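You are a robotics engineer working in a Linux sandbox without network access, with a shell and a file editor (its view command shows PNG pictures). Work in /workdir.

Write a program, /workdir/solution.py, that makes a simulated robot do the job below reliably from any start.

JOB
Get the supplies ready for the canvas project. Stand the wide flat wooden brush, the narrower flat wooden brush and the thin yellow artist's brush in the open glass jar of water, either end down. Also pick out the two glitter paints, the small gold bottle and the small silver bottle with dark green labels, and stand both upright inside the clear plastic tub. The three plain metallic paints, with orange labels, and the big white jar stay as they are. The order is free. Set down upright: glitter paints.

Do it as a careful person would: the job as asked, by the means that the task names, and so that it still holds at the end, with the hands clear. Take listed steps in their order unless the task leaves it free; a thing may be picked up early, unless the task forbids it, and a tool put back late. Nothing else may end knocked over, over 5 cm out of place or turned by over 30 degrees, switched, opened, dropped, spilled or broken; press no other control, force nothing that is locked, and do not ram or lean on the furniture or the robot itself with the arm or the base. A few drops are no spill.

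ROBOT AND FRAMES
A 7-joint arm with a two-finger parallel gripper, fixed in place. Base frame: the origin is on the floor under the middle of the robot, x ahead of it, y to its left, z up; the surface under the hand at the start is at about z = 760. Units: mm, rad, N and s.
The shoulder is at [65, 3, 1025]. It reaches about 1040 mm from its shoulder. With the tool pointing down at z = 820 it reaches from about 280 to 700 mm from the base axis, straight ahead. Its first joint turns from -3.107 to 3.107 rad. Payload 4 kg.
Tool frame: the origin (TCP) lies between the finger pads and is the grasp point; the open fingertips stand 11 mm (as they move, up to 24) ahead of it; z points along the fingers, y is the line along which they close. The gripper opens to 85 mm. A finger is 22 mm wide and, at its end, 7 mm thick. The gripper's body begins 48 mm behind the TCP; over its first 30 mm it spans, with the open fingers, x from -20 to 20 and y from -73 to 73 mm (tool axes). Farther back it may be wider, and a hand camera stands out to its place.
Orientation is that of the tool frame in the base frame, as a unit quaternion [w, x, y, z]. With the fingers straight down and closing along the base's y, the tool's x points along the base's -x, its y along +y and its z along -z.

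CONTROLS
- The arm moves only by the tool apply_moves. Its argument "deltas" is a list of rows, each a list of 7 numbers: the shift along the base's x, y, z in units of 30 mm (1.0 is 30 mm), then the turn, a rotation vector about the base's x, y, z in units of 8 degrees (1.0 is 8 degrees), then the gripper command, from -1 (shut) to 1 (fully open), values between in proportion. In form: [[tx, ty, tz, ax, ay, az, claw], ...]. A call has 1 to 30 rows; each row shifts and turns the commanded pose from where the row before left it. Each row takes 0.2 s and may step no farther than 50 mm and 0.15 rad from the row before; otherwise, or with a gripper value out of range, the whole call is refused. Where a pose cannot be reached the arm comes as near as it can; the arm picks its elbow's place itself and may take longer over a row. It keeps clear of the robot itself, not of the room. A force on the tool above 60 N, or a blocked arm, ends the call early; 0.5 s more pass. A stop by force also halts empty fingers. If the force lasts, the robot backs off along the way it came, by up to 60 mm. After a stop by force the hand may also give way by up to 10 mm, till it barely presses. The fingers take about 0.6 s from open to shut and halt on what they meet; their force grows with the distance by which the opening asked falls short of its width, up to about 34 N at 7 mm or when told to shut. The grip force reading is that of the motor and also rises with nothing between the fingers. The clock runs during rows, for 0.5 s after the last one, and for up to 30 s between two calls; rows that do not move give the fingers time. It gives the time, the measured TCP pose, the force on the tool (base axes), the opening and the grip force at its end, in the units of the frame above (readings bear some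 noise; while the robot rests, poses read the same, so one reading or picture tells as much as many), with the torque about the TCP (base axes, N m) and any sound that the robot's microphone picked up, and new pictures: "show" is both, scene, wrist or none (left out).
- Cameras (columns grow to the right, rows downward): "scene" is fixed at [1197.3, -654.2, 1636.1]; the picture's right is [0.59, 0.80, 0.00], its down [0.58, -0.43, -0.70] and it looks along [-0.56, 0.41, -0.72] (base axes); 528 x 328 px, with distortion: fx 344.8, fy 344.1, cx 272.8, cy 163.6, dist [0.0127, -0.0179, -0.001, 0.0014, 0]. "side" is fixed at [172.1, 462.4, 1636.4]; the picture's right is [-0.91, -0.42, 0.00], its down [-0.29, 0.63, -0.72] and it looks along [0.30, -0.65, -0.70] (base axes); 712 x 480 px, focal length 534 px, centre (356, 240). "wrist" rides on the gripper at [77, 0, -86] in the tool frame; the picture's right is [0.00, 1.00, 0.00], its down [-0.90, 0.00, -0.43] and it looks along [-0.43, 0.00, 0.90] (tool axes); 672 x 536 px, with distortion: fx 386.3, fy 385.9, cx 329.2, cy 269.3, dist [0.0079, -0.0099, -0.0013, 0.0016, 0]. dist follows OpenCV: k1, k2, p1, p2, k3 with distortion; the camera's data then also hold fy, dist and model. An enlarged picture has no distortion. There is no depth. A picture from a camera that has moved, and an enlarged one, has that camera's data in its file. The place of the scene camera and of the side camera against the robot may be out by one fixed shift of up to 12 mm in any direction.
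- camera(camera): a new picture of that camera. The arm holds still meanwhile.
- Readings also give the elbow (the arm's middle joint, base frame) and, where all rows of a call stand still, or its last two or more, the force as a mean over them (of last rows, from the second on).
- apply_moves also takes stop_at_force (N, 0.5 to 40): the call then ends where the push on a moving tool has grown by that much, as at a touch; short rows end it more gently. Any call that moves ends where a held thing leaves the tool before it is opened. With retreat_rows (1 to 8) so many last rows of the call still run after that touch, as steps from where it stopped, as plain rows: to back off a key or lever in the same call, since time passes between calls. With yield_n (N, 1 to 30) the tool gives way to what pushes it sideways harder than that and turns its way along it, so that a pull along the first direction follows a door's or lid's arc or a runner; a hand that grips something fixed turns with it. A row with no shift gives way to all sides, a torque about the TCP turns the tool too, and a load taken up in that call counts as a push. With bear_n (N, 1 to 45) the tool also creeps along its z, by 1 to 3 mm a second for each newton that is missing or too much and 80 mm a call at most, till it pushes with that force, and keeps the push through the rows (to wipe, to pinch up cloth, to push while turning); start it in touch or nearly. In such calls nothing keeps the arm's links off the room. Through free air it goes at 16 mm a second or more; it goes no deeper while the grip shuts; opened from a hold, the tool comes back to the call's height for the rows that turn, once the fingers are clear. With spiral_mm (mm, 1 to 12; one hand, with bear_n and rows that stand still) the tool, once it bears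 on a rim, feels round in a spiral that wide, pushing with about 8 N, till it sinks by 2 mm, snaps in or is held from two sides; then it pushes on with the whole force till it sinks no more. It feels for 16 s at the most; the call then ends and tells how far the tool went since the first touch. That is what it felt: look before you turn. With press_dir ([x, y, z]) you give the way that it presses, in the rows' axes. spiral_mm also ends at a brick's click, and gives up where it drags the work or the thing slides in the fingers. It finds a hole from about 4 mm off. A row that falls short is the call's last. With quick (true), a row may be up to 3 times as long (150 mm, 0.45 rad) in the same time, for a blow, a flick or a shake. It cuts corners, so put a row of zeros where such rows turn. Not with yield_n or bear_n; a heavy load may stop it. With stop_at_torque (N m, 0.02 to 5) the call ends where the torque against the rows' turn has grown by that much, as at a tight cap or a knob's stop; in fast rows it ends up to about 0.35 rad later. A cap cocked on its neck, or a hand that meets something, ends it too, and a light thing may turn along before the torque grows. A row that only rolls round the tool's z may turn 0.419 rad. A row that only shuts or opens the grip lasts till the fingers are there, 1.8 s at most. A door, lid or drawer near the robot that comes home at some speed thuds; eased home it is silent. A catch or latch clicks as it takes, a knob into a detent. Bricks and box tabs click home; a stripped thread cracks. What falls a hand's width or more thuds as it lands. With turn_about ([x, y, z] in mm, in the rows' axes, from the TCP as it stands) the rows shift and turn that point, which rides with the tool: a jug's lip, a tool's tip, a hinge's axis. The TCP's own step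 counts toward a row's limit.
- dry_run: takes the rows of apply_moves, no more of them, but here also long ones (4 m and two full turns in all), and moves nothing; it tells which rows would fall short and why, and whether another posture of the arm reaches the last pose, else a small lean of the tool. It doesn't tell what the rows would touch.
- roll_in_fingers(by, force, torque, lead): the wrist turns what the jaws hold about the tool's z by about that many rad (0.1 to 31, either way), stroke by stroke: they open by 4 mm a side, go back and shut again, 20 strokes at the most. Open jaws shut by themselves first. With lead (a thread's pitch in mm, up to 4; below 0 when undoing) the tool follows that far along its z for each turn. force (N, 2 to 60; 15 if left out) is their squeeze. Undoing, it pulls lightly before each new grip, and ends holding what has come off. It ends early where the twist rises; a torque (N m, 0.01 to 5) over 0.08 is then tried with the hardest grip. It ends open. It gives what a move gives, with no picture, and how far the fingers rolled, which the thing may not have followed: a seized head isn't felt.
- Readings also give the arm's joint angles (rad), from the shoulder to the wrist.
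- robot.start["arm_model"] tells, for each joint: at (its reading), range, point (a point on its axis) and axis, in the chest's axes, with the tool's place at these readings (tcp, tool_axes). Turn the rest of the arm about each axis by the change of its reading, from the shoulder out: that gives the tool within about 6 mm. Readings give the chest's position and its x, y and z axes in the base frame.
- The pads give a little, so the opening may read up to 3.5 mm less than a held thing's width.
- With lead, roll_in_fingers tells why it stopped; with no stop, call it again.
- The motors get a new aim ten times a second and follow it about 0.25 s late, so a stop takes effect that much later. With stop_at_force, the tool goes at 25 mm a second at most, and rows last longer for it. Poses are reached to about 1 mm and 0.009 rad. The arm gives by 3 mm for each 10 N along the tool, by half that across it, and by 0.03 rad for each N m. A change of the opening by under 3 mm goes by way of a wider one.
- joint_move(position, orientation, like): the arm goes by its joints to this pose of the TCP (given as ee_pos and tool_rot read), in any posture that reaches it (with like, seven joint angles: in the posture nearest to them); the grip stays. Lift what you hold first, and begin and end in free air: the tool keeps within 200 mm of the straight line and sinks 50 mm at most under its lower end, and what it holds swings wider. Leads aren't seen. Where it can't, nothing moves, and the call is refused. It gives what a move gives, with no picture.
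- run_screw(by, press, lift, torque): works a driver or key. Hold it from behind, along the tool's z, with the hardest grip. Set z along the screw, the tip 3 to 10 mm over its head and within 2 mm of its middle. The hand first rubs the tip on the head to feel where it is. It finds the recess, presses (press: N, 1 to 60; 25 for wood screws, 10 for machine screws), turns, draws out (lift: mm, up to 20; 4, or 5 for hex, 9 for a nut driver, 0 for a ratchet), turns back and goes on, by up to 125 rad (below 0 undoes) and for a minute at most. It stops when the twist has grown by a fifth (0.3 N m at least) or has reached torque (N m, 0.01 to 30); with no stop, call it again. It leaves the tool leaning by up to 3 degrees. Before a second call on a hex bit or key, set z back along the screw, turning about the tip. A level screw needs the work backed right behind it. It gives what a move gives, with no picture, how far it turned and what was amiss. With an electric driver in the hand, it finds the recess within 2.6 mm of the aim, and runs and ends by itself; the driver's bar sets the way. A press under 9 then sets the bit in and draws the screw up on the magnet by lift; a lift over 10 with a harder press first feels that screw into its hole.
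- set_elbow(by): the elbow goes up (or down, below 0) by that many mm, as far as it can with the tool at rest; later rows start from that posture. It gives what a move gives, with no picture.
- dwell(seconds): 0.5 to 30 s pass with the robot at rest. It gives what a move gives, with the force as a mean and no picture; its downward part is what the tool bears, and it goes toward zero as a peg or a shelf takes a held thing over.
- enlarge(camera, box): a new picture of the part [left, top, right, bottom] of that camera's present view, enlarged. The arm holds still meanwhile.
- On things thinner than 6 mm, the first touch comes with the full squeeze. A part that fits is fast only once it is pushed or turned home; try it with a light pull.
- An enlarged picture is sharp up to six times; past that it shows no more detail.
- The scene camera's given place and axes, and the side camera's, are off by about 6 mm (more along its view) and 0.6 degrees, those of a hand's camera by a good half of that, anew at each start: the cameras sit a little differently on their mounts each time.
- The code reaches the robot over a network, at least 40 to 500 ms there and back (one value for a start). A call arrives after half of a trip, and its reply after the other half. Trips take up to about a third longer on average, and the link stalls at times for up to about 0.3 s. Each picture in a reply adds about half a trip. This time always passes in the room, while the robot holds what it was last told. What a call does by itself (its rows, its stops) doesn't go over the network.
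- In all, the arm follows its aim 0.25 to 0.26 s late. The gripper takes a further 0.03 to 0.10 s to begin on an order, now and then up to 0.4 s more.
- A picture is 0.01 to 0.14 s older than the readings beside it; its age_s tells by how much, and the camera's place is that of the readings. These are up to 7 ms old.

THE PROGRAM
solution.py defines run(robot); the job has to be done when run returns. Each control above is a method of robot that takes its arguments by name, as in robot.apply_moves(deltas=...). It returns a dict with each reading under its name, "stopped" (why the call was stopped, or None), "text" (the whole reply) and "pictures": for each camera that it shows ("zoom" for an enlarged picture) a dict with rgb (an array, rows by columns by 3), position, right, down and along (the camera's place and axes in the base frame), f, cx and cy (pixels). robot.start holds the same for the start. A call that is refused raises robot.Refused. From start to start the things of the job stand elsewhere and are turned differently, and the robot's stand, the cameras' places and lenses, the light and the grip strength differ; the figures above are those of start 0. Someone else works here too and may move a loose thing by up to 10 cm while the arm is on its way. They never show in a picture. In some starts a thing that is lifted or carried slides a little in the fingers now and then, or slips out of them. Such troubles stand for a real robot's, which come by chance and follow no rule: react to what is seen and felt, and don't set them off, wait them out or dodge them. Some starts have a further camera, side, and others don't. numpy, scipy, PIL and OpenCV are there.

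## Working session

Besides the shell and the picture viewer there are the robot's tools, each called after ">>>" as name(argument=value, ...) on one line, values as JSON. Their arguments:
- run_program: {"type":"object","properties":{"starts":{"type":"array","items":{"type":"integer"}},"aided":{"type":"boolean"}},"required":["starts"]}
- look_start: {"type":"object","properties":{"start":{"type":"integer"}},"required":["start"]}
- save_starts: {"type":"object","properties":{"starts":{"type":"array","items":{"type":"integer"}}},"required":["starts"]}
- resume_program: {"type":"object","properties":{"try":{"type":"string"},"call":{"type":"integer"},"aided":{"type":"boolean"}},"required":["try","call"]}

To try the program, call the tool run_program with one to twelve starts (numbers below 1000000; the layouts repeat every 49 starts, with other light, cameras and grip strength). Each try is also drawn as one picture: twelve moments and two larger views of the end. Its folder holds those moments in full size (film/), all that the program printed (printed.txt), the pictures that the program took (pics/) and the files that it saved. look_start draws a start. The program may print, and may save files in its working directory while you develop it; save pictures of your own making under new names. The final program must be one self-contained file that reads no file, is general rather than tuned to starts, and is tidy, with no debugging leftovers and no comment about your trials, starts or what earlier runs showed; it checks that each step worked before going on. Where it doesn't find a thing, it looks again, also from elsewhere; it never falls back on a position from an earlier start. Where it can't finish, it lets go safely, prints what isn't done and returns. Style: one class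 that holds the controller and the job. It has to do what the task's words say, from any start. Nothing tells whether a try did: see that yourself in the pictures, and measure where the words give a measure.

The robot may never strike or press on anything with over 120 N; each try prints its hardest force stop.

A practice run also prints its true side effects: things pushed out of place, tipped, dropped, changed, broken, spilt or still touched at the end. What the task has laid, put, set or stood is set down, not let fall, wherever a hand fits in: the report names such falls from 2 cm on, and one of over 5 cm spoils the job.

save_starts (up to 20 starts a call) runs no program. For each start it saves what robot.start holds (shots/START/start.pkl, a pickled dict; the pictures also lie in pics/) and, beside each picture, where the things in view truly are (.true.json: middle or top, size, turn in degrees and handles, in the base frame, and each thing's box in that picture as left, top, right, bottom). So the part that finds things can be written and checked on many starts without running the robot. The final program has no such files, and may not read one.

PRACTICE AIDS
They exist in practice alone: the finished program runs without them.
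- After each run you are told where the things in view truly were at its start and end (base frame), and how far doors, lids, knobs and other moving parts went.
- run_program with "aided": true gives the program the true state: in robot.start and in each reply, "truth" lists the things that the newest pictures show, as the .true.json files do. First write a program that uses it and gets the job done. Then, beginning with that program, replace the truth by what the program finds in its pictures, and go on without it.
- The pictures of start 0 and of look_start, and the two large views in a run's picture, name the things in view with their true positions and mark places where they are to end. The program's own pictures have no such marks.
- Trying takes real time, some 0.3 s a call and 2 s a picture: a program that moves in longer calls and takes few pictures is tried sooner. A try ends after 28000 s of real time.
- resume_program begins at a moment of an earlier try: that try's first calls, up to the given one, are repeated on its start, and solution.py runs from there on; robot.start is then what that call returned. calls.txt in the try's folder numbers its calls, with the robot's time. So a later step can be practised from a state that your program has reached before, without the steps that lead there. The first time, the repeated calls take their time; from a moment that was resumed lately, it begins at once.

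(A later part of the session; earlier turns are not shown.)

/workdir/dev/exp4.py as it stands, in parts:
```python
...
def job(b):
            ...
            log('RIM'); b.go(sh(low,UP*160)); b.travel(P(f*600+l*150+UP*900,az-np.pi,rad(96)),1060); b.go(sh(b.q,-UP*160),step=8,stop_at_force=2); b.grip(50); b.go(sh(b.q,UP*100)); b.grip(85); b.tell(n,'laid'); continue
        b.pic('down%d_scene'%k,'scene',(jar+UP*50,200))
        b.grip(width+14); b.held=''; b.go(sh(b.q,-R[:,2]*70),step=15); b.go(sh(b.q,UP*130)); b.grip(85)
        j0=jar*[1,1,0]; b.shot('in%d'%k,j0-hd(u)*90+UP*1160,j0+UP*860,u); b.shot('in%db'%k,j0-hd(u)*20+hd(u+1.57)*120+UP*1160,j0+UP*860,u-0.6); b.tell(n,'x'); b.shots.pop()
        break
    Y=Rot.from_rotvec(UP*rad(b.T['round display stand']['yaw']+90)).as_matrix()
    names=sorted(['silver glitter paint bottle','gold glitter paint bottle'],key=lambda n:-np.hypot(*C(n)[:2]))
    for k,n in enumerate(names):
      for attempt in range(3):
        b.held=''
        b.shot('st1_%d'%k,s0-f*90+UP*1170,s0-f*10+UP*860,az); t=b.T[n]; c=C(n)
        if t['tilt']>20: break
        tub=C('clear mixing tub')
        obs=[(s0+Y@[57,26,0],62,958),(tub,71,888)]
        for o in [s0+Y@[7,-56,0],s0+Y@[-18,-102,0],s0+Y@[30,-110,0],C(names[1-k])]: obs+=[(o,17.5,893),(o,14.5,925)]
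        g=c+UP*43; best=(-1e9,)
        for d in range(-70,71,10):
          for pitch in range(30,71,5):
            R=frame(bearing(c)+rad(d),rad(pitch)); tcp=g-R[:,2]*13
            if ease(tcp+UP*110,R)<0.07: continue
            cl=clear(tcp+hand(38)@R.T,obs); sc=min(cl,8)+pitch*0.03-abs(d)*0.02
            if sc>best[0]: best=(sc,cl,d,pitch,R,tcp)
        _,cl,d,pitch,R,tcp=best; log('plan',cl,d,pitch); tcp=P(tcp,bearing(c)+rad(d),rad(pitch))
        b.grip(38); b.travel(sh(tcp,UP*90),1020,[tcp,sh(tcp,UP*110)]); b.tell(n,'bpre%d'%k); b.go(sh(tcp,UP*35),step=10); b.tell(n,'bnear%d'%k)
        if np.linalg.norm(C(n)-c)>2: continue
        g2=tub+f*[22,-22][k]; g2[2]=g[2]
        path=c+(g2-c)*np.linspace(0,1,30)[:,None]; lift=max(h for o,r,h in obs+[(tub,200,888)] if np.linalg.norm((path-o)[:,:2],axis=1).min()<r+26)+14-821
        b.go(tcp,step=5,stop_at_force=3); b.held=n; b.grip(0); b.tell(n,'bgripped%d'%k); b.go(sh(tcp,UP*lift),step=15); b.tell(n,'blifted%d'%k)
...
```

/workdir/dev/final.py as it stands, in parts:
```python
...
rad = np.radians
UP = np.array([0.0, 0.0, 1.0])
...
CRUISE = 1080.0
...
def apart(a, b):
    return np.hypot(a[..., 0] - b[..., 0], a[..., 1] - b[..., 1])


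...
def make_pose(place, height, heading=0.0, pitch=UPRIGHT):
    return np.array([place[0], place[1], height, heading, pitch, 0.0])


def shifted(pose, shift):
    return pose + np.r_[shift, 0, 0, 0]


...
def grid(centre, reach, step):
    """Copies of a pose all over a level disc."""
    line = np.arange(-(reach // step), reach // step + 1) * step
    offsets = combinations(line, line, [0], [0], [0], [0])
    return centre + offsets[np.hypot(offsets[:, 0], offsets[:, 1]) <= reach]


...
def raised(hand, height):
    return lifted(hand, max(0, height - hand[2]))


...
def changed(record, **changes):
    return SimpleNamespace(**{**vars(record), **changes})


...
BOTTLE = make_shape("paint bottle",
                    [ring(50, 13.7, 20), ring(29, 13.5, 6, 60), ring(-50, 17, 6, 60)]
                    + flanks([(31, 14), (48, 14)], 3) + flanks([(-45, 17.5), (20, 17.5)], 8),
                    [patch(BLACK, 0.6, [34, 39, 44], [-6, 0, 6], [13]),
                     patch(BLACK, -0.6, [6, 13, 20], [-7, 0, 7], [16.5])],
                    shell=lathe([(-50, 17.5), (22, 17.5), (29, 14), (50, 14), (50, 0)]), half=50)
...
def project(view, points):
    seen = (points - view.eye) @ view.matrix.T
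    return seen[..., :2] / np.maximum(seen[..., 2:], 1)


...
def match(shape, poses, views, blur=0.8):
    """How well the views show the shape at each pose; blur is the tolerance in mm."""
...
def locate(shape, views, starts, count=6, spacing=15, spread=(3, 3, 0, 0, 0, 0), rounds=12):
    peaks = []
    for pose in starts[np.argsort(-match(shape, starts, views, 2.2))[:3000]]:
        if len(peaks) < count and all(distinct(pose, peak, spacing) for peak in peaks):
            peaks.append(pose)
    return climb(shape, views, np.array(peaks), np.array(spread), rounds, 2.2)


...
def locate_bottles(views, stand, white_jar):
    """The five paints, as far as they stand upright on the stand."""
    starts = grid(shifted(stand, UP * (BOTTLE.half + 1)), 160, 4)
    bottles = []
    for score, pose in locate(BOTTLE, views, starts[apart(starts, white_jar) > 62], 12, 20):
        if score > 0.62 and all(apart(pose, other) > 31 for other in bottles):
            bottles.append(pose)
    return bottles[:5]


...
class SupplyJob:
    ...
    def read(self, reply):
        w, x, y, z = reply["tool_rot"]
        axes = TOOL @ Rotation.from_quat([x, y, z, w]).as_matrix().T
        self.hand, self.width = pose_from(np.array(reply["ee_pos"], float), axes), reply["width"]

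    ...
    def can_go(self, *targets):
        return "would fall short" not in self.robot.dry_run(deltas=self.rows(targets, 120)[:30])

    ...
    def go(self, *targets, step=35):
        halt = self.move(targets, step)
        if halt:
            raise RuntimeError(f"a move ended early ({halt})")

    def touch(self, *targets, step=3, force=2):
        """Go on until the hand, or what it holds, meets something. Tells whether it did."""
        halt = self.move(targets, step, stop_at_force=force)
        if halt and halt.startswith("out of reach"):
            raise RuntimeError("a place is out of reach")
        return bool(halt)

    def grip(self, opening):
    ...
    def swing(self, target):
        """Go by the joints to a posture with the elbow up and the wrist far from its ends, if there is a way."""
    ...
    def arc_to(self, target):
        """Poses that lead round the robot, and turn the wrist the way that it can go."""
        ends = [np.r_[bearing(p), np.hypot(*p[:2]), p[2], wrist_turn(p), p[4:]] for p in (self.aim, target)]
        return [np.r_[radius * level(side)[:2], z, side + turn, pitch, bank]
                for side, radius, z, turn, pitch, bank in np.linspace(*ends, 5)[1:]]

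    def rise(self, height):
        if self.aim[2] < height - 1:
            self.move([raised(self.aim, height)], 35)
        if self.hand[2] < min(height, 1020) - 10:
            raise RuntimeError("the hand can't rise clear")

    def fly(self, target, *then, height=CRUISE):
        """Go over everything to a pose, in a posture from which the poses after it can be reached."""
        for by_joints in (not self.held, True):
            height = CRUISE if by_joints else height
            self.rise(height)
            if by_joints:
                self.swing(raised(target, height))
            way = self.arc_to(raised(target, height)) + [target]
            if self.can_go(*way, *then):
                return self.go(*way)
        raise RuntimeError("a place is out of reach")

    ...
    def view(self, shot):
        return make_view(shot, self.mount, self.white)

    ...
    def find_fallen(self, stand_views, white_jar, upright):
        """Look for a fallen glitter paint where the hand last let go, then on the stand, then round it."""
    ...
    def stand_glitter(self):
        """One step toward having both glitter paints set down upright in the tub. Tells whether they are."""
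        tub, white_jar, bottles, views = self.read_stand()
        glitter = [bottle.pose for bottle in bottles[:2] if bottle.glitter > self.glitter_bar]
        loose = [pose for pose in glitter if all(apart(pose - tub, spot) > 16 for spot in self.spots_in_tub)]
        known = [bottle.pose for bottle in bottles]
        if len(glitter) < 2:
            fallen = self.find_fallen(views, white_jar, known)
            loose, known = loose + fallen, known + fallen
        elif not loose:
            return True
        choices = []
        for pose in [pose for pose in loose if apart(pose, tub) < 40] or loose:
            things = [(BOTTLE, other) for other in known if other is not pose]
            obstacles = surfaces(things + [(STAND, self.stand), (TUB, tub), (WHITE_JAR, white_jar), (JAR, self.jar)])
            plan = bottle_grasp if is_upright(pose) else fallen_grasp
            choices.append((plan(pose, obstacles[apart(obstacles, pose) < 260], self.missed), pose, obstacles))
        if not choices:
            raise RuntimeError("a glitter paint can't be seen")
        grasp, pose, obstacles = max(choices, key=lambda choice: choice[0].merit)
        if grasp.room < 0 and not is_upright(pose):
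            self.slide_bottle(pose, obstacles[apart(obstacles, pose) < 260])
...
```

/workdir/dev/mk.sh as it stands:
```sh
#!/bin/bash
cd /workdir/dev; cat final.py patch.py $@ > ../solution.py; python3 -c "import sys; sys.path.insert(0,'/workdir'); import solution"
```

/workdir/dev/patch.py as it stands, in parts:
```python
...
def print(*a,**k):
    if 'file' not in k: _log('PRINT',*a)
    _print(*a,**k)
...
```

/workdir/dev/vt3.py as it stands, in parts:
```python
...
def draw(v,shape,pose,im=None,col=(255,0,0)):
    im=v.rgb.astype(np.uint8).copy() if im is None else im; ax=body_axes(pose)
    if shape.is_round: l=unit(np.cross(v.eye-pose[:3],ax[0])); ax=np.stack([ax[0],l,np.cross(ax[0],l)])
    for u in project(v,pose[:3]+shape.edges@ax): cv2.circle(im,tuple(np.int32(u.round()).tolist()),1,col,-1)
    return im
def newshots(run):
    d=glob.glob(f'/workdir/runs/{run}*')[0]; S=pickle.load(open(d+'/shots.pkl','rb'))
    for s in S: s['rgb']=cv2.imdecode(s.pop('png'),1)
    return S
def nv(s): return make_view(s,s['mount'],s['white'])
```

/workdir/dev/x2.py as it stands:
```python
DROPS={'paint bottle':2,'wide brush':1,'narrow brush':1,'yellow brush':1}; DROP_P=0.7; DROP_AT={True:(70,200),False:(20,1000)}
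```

```bash
cd /workdir; grep -n "locate paint\|^STAND" runs/020_start1037/log.txt | sed 's/  */ /g' | cut -c1-150; grep -B14 "STAND tub \[842.5  34.4\] wj \[960.9" runs/020_start1037/log.txt | grep shot | tr '\n' ' '; echo; awk '/PUT_IN_JAR/{n++} n==2' runs/020_start1030/log.txt | head -22 | sed 's/  */ /g' | cut -c1-150; grep -c "JM REFUSED" runs/0{19,20}*/log.txt | tr '\n' ' ';  grep -h "JM REFUSED\|DRY FAIL" runs/0{19,20}*/log.txt | sed 's/  */ /g' | cut -c1-90 | sort | uniq -c | sort -rn | head -20
```

```text
264: locate paint bottle [884.7 -66.6 872. ] [ 0 -90 0] [1.17, 1.06, 1.01, 1.0, 0.98, 0.47, 0.44]
270:STAND tub [842.4 34.5] wj [960.7 61.2] bar -4.33 [864. 144.] -2.81 [889. 113.] -3.25 [910. -21.] -5.41 [929. -84.] -5.94 [885. -67.] -5.98
317: locate paint bottle [884.6 -66.6 872. ] [ 0 -90 0] [1.14, 1.09, 1.0, 0.97, 0.93, 0.48, 0.43]
323:STAND tub [842.5 34.4] wj [960.8 61.3] bar -4.01 [865. 37.] -3.02 [889. 113.] -3.25 [910. -21.] -4.77 [929. -84.] -5.87 [885. -67.] -5.91
369: locate paint bottle [884.5 -66.6 872. ] [ 0 -90 0] [1.14, 1.03, 0.98, 0.96, 0.61, 0.48, 0.47]
374:STAND tub [842.5 34.4] wj [960.9 61.2] bar -4.01 [865. 38.] -2.98 [910. -21.] -4.71 [885. -67.] -5.98 [929. -84.] -6.00
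466: locate paint bottle [884.7 -66.7 872. ] [ 0 -90 0] [1.1, 1.05, 1.0, 0.97, 0.62, 0.48, 0.48]
471:STAND tub [842.7 34.5] wj [960.6 61.3] bar -4.01 [864. 37.] -2.93 [910. -21.] -4.73 [885. -67.] -5.89 [928. -84.] -6.03
562: locate paint bottle [884.5 -66.6 872. ] [ 0 -90 0] [1.14, 1.04, 0.96, 0.93, 0.65, 0.51, 0.44]
568:STAND tub [842.6 34.5] wj [960. 61.4] bar -3.95 [865. 38.] -2.89 [824. 37.] -3.10 [910. -21.] -4.80 [929. -84.] -5.89 [885. -67.] -5.91
   shot 52    shot 53 
PUT_IN_JAR real 683
 mv [ 541.5 -114.1 1040. ] [-97 1 0] err [ 1.2 2.4 -1.4] q [-0.2 0.5 0.1 1.3 -0.1 1.4 -1.4] w 21.3 g 28.7 t 215.7 
 mv [ 459.8 -513.4 1061.8] [-97 -31 0] err [0.2 1.4 0. ] q [-0.6 0.6 0.3 1.1 0.3 1.1 -1. ] w 21.3 g 28.4 t 219.5 
 mv [ 459.8 -513.4 1061.8] [-97 -31 0] err [0.4 1.6 0.1] q [-0.6 0.6 0.3 1.1 0.3 1.1 -1. ] w 21.3 g 28.7 t 220.5 
 shot 15
HOLD 47.0 6.0 12.4
 locate water jar [ 361.1 -558.4 760. ] [ 0 -90 0] [0.82, 0.82, 0.76, 0.31, 0.23, 0.23]
 mv [ 359. -576.4 1049. ] [-97 -70 0] err [-0.1 -0.2 1.7] q [ 0. 0.9 1.3 1.8 1.1 0.1 -2.1] w 21.3 g 28.7 t 224.5 
 mv [ 359. -576.4 1049. ] [-97 -70 0] err [-0.8 -0.5 1.6] q [ 0. 0.9 1.3 1.8 1.1 0.1 -2.1] w 21.3 g 28.8 t 225.6 
 shot 16
HOLD 47.0 6.0 12.4
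 mv [ 359. -576.4 1049. ] [-97 -70 0] err [-0.8 -0.5 1.6] q [ 0. 0.9 1.3 1.8 1.1 0.1 -2.1] w 21.3 g 28.5 t 227.6 
 mv [ 359.8 -569.5 934. ] [-97 -70 0] err [0.1 0.2 0.2] q [ 0.1 1.3 1.4 1.9 0.9 -0.2 -2.2] w 21.3 g 28.7 t 232.9 {'stop_at_force': 2} 
 mv [ 359.8 -569.5 894. ] [-97 -70 0] err [-0.7 0.4 15.6] q [ 0.1 1.4 1.4 1.9 0.8 -0.2 -2.2] w 21.3 g 29.1 t 235.6 {'stop_at_force': 2} stopped in row
RELEASE real 749
 mv [ 359.1 -569.1 909.6] [-96 -70 0] err [ 1. -0.1 0.2] q [ 0.1 1.4 1.4 1.9 0.8 -0.2 -2.2] w 35.5 g 0.0 t 236.9 
 mv [ 366.4 -503.8 933.7] [-96 -70 0] err [1.9 1.3 0.5] q [ 0.2 1.3 1.4 2. 0.8 -0.1 -2.2] w 35.5 g 0.1 t 238.5 
 mv [ 366.4 -503.8 1080. ] [-96 -70 0] err [2.3 0.2 1. ] q [ 0.2 0.8 1.3 1.9 1. 0.3 -2. ] w 35.5 g 0.2 t 240.3 
 mv [ 366.4 -503.8 1080. ] [-96 -70 0] err [2. 0.3 0.6] q [ 0.2 0.8 1.3 1.9 1. 0.3 -2. ] w 84.8 g 0.1 t 241.8 
 jm [ 405.1 -479.1 1080. ] [-57 -28 0] err [ 0. -0.4 0.4] q [-1.2 0.4 -0.4 1.4 0.2 0.9 -0.2] w 84.8 g 0.2 t 247.5 
 mv [ 405.1 -479.1 1002.9] [-57 -28 0] err [1.6 1.6 0.6] q [-1.2 0.4 -0.3 1.6 0.3 0.7 -0.3] w 84.8 g 0.0 t 249.7 
 mv [ 405.1 -479.1 1002.9] [-57 -28 0] err [1.2 1.3 1. ] q [-1.2 0.4 -0.3 1.6 0.3 0.7 -0.3] w 84.8 g 0.0 t 250.7 
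runs/019_start1029/log.txt:1 runs/019_start1031/log.txt:5 runs/019_start1032/log.txt:5 runs/019_start1041/log.txt:0 runs/019_start1045/log.txt:7 runs/019_start1051/log.txt:10 runs/020_start1030/log.txt:1 runs/020_start1033/log.txt:4 runs/020_start1034/log.txt:0 runs/020_start1035/log.txt:0 runs/020_start1036/log.txt:8 runs/020_start1037/log.txt:2 runs/020_start1038/log.txt:7 runs/020_start1039/log.txt:1 runs/020_start1040/log.txt:5 runs/020_start1042/log.txt:0 runs/020_start1043/log.txt:4 runs/020_start1044/log.txt:2      11  JM REFUSED [ 340. -286. 1225.] [-0.8 0.2 0. 1.3 0. 1.3 0. ] it found no way there; nothin
      3  JM REFUSED [ 816. 32. 1080.] [0.04 0.2 0. 1.3 0. 1.3 0. ] it found no way there; nothing 
      3  JM REFUSED [ 354. -48. 1080.] [-0.16 0.2 0. 1.3 0. 1.3 -0.23] it found no way there; noth
      3  JM REFUSED [ 298. -198. 1080.] [-0.7 0.2 0. 1.3 0. 1.3 0.23] it found no way there; nothi
      3  JM REFUSED [ 296. -132. 1080.] [-0.51 0.2 0. 1.3 0. 1.3 0.25] it found no way there; noth
      2  JM REFUSED [ 789. 51. 1080.] [ 0.07 0.2 0. 1.3 0. 1.3 -0.86] it found no way there; nothi
      2  JM REFUSED [ 354. -115. 1080.] [-0.38 0.2 0. 1.3 0. 1.3 -0.22] it found no way there; not
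      2  JM REFUSED [ 335. -116. 1080.] [-0.4 0.2 0. 1.3 0. 1.3 -0.23] it found no way there; noth
      2  JM REFUSED [ 327. -138. 1080.] [-0.48 0.2 0. 1.3 0. 1.3 0.23] it found no way there; noth
      2  JM REFUSED [ 228. -237. 1080.] [-0.96 0.2 0. 1.3 0. 1.3 0.25] it found no way there; noth
      2  JM REFUSED [ 199. -255. 1080.] [-1.08 0.2 0. 1.3 0. 1.3 0.25] it found no way there; noth
      2  DRY FAIL [ 366.5 -581.1 900.5] [-97 -70 0]
      1  JM REFUSED [ 788. 51. 1080.] [ 0.07 0.2 0. 1.3 0. 1.3 -0.86] it found no way there; nothi
      1  JM REFUSED [ 784. 95. 1080.] [ 0.13 0.2 0. 1.3 0. 1.3 -0.86] it found no way there; nothi
      1  JM REFUSED [ 779. -123. 1080.] [-0.17 0.2 0. 1.3 0. 1.3 0.86] it found no way there; noth
      1  JM REFUSED [ 460. -513. 1080.] [-0.91 0.2 0. 1.3 0. 1.3 -0.84] it found no way there; not
      1  JM REFUSED [ 427. -15. 1080.] [-0.04 0.2 0. 1.3 0. 1.3 -0.19] it found no way there; noth
      1  JM REFUSED [ 372. -58. 1080.] [-0.19 0.2 0. 1.3 0. 1.3 -0.21] it found no way there; noth
      1  JM REFUSED [ 372. -58. 1080.] [-0.18 0.2 0. 1.3 0. 1.3 -0.21] it found no way there; noth
      1  JM REFUSED [ 371. -58. 1080.] [-0.19 0.2 0. 1.3 0. 1.3 -0.21] it found no way there; noth
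```

```bash
cd /workdir/dev; cat > t_x.py <<'E'
from vt3 import *
S=newshots('020_start1037'); w=[nv(S[k]) for k in (48,50,52)]
p=make_pose([821,34.5],872); B=changed(BOTTLE,weights=BOTTLE.weights*0)
s,q=locate(BOTTLE,w,grid(p,8,2))[0]; print(s,q)
print([(round(float(match(BOTTLE,q,[v])),2),round(float(match(B,q,[v])),2)) for v in w])
ims=[]
for v in w:
    im=draw(v,BOTTLE,q); c=project(v,p[:3]).astype(int); x0,y0=max(0,c[0]-90),max(0,c[1]-90)
    ims.append(cv2.resize(np.pad(im,((0,180),(0,180),(0,0)))[y0:y0+180,x0:x0+180],None,fx=2.5,fy=2.5,interpolation=cv2.INTER_CUBIC))
cv2.imwrite('a.png',np.hstack(ims)[...,::-1])
E
python3 t_x.py; grep SURVEY ../runs/020*/log.txt | sed 's/  */ /g; s/\[ 0 -90 0\]//g' | cut -c12-150
```

```text
0.7056107080815787 [822.0409317   33.85037248 872.           0.          -1.57079633
   0.        ]
[(0.74, 0.6), (0.33, 0.33), (1.05, 0.82)]
_start1030/log.txt:SURVEY [ 908.7 -109.4 821. ]  [ 369.2 -558. 760. ]  [-1. -4.7 -2.1 -1.3 2.5 -3.1] [224. 214. 219.]
_start1033/log.txt:SURVEY [897.6 -63. 821. ]  [ 347.6 -205.2 760. ]  [ 3.5 0.8 3.4 -0.8 -1.6 -3. ] [224. 220. 227.]
_start1034/log.txt:SURVEY [905. -62.7 821. ]  [ 400.9 -357.3 760. ]  [ 2.2 -3.9 6.6 -0.3 1.6 1. ] [234. 222. 230.]
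_start1035/log.txt:SURVEY [ 900.3 -162. 821. ]  [ 308.5 -452.5 760. ]  [ 3.7 0.3 -0.6 -1.1 -2.3 2.3] [215. 202. 196.]
_start1036/log.txt:SURVEY [901.7 -62.2 821. ]  [ 292.6 -214.5 760. ]  [-0.4 -3.8 6.3 -1.3 -1.1 1.5] [236. 218. 214.]
_start1037/log.txt:SURVEY [894.5 30.9 821. ]  [ 282.4 -329.2 760. ]  [ 4.2 1.3 5.4 0.2 -2.8 -0.9] [218. 208. 212.]
_start1038/log.txt:SURVEY [911.7 -63.1 821. ]  [ 355.1 -136.9 760. ]  [-4.4 -1.5 -7. 0.3 0.5 -0.6] [198. 188. 185.]
_start1039/log.txt:SURVEY [904.4 -61.5 821. ]  [ 267. -417.4 760. ]  [-1.8 -1.1 -3.3 -0.6 -1.7 -1.6] [208. 196. 195.]
_start1040/log.txt:SURVEY [910.8 -13.8 821. ]  [384.3 -14.7 760. ]  [-1.5 1.5 -3.1 -1.1 2.6 -0.1] [199. 201. 205.]
_start1042/log.txt:SURVEY [ 903. -115. 821.]  [ 298.6 -536.9 760. ]  [-5.7 1.5 -4.1 -1.4 -4.6 0.1] [205. 195. 201.]
_start1043/log.txt:SURVEY [910.5 -11.5 821. ]  [363.2 -52.2 760. ]  [-0.5 -6.8 5.9 1.4 2.9 -1.3] [184. 176. 178.]
_start1044/log.txt:SURVEY [896.7 -59.7 821. ]  [ 399.8 -196.4 760. ]  [ 2.5 -1. -0.4 -3.6 -3. 2.3] [149. 141. 143.]
```

View /workdir/dev/a.png

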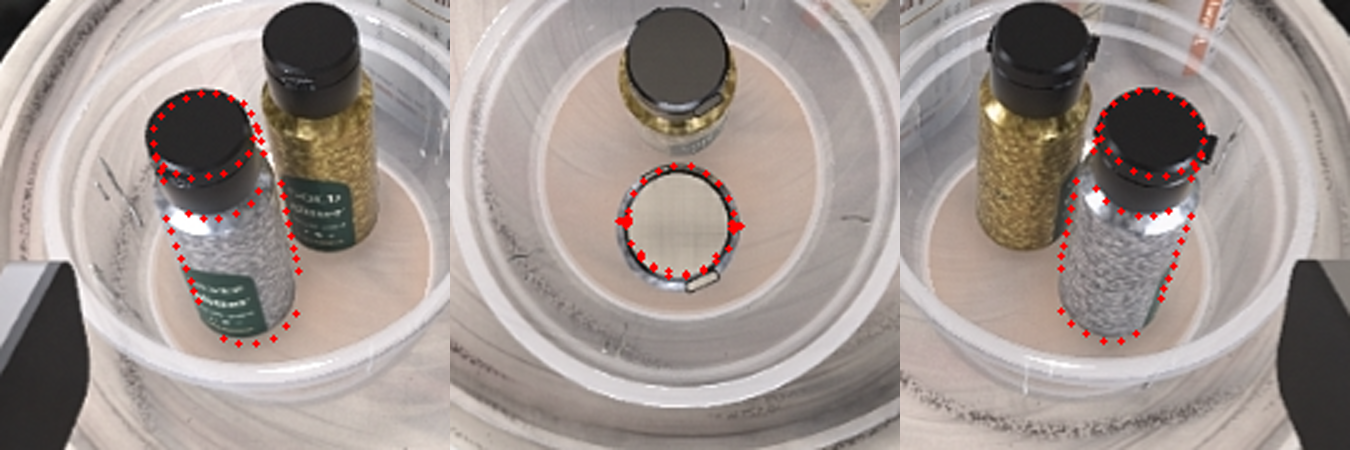

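```bash
cd /workdir/dev; cat > t_x.py <<'E'
from vt3 import *
import re
for d in sorted(glob.glob('/workdir/runs/019*')+glob.glob('/workdir/runs/020*'))[::2]+glob.glob('/workdir/runs/020_start1037'):
    run=d.split('/')[-1]; S=newshots(run); sh=[]; R=[]
    for l in open(d+'/log.txt'):
        if l.startswith('   shot'): sh.append(int(l.split()[1]))
        if l.startswith('STAND'): R.append((sh[-6::2],[np.array([float(x) for x in m.split()]) for m in re.findall(r'\[([^\]]*)\]',l)]))
    for ids,a in (R[0],R[-1]):
        w=[nv(S[k]) for k in ids]; st=make_pose(a[0]+[61,1],821); wj=make_pose(a[1],821)
        starts=grid(shifted(st,UP*51),160,4); k=[]
        for s,p in locate(BOTTLE,w,starts[apart(starts,wj)>62],12,20):
            if all(apart(p,o)>31 for _,_,o in k): k.append((s,float(match(BOTTLE,p,[v for v in w if apart(v.eye,p)>45])),p))
        print(run[-4:],' '.join('%.2f/%.2f'%x[:2] for x in k[3:7]),'moved' if 0 else '')
E
python3 t_x.py
```

```text
1029 0.99/1.02 0.88/0.87 0.48/0.48 0.45/0.45 
1029 0.89/0.88 0.73/0.99 0.48/0.48 0.48/0.49 
1032 0.87/0.91 0.85/0.86 0.48/0.49 0.45/0.45 
1032 0.91/0.94 0.70/0.97 0.50/0.51 0.47/0.48 
1045 0.98/1.03 0.91/0.94 0.52/0.51 0.43/0.45 
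1045 0.94/0.98 0.82/1.13 0.47/0.47 0.42/0.42 
1030 0.91/0.92 0.83/0.83 0.47/0.48 0.47/0.47 
1030 0.86/0.86 0.74/0.99 0.49/0.49 0.46/0.46 
1034 1.02/1.05 0.94/0.94 0.48/0.48 0.47/0.47 
1034 0.92/0.91 0.81/1.13 0.48/0.49 0.48/0.48 
1036 1.01/1.00 0.98/1.01 0.49/0.49 0.47/0.47 
1036 0.93/0.96 0.80/1.07 0.49/0.49 0.48/0.48 
1038 0.96/0.99 0.92/0.91 0.49/0.49 0.47/0.48 
1038 0.90/0.89 0.74/1.02 0.49/0.49 0.46/0.46 
1040 0.99/1.02 0.94/0.94 0.50/0.50 0.47/0.48 
1040 0.96/0.95 0.71/0.90 0.48/0.48 0.47/0.47 
1043 0.99/0.98 0.99/1.02 0.48/0.48 0.44/0.44 
1043 0.95/0.96 0.86/1.14 0.51/0.51 0.47/0.48 
1037 1.00/1.01 0.98/1.01 0.47/0.47 0.45/0.45 
1037 0.93/1.03 0.65/0.92 0.51/0.53 0.44/0.44 
```

```bash
cd /workdir/dev; python3 - <<'E'
s=open('final.py').read()
def rep(a,b,n=1):
    global s
    assert s.count(a)==n,(s.count(a),a); s=s.replace(a,b)
def between(a,b,new):
    global s
    i=s.index(a); j=s.index(b,i); s=s[:i]+new+s[j:]
rep('''    for score, pose in locate(BOTTLE, views, starts[apart(starts, white_jar) > 62], 12, 20):
        if score > 0.62 and all(apart(pose, other) > 31 for other in bottles):
''','''    for _, pose in locate(BOTTLE, views, starts[apart(starts, white_jar) > 62], 12, 20):
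        side_views = [view for view in views if apart(view.eye, pose) > 45]
        if match(BOTTLE, pose, side_views) > 0.65 and all(apart(pose, other) > 31 for other in bottles):
''')
between('        for by_joints in (not self.held, True):','        raise RuntimeError("a place is out of reach")\n\n    def approach','''        for attempt in range(3):
            by_joints = attempt > 0 or not self.held
            height = CRUISE if by_joints else height
            self.rise(height)
            if by_joints:
                self.swing(raised(target, height))
            way = self.arc_to(raised(target, height))
            if self.can_go(*way, target, *then):
                return self.go(*way, target)
            if attempt == 1 and self.can_go(*way):
                self.go(*way)
''')
between('        loose = [pose for pose in glitter if all(apart(pose - tub','        choices = []','''        known = [bottle.pose for bottle in bottles]
        if len(glitter) < 2:
            fallen = self.find_fallen(views, white_jar, known)
            glitter, known = glitter + fallen, known + fallen
        loose = [pose for pose in glitter
                 if pose[4] > rad(-84) or all(apart(pose - tub, spot) > 16 for spot in self.spots_in_tub)]
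        if len(glitter) == 2 and not loose:
            return True
''')
open('final.py','w').write(s)
E
sed -n '/def stand_glitter/,/def get_clear/p' final.py; echo "DROPS={'paint bottle':2}; DROP_P=0.8; DROP_AT={True:(60,200),False:(20,1000)}; SKIP=True; CAP_S=4200" > x2.py; bash mk.sh x2.py
```

```text
    def stand_glitter(self):
        """One step toward having both glitter paints set down upright in the tub. Tells whether they are."""
        tub, white_jar, bottles, views = self.read_stand()
        glitter = [bottle.pose for bottle in bottles[:2] if bottle.glitter > self.glitter_bar]
        known = [bottle.pose for bottle in bottles]
        if len(glitter) < 2:
            fallen = self.find_fallen(views, white_jar, known)
            glitter, known = glitter + fallen, known + fallen
        loose = [pose for pose in glitter
                 if pose[4] > rad(-84) or all(apart(pose - tub, spot) > 16 for spot in self.spots_in_tub)]
        if len(glitter) == 2 and not loose:
            return True
        choices = []
        for pose in [pose for pose in loose if apart(pose, tub) < 40] or loose:
            things = [(BOTTLE, other) for other in known if other is not pose]
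            obstacles = surfaces(things + [(STAND, self.stand), (TUB, tub), (WHITE_JAR, white_jar), (JAR, self.jar)])
            plan = bottle_grasp if is_upright(pose) else fallen_grasp
            choices.append((plan(pose, obstacles[apart(obstacles, pose) < 260], self.missed), pose, obstacles))
        if not choices:
            raise RuntimeError("a glitter paint can't be seen")
        grasp, pose, obstacles = max(choices, key=lambda choice: choice[0].merit)
        if grasp.room < 0 and not is_upright(pose):
            self.slide_bottle(pose, obstacles[apart(obstacles, pose) < 260])
            return False
        if grasp.room < -2:
            raise RuntimeError("the fingers have no room at the glitter paint")
        self.pick_bottle(pose, grasp)
        inside = [other for other in known if other is not pose and apart(other, tub) < 50]
        if fits_tub(*grasp.hold[:2]):
            self.put_in_tub(tub, inside, obstacles)
        else:
            self.set_aside()
        return False

    # ------------------------------------------------------------ the job

    def get_clear(self):
```

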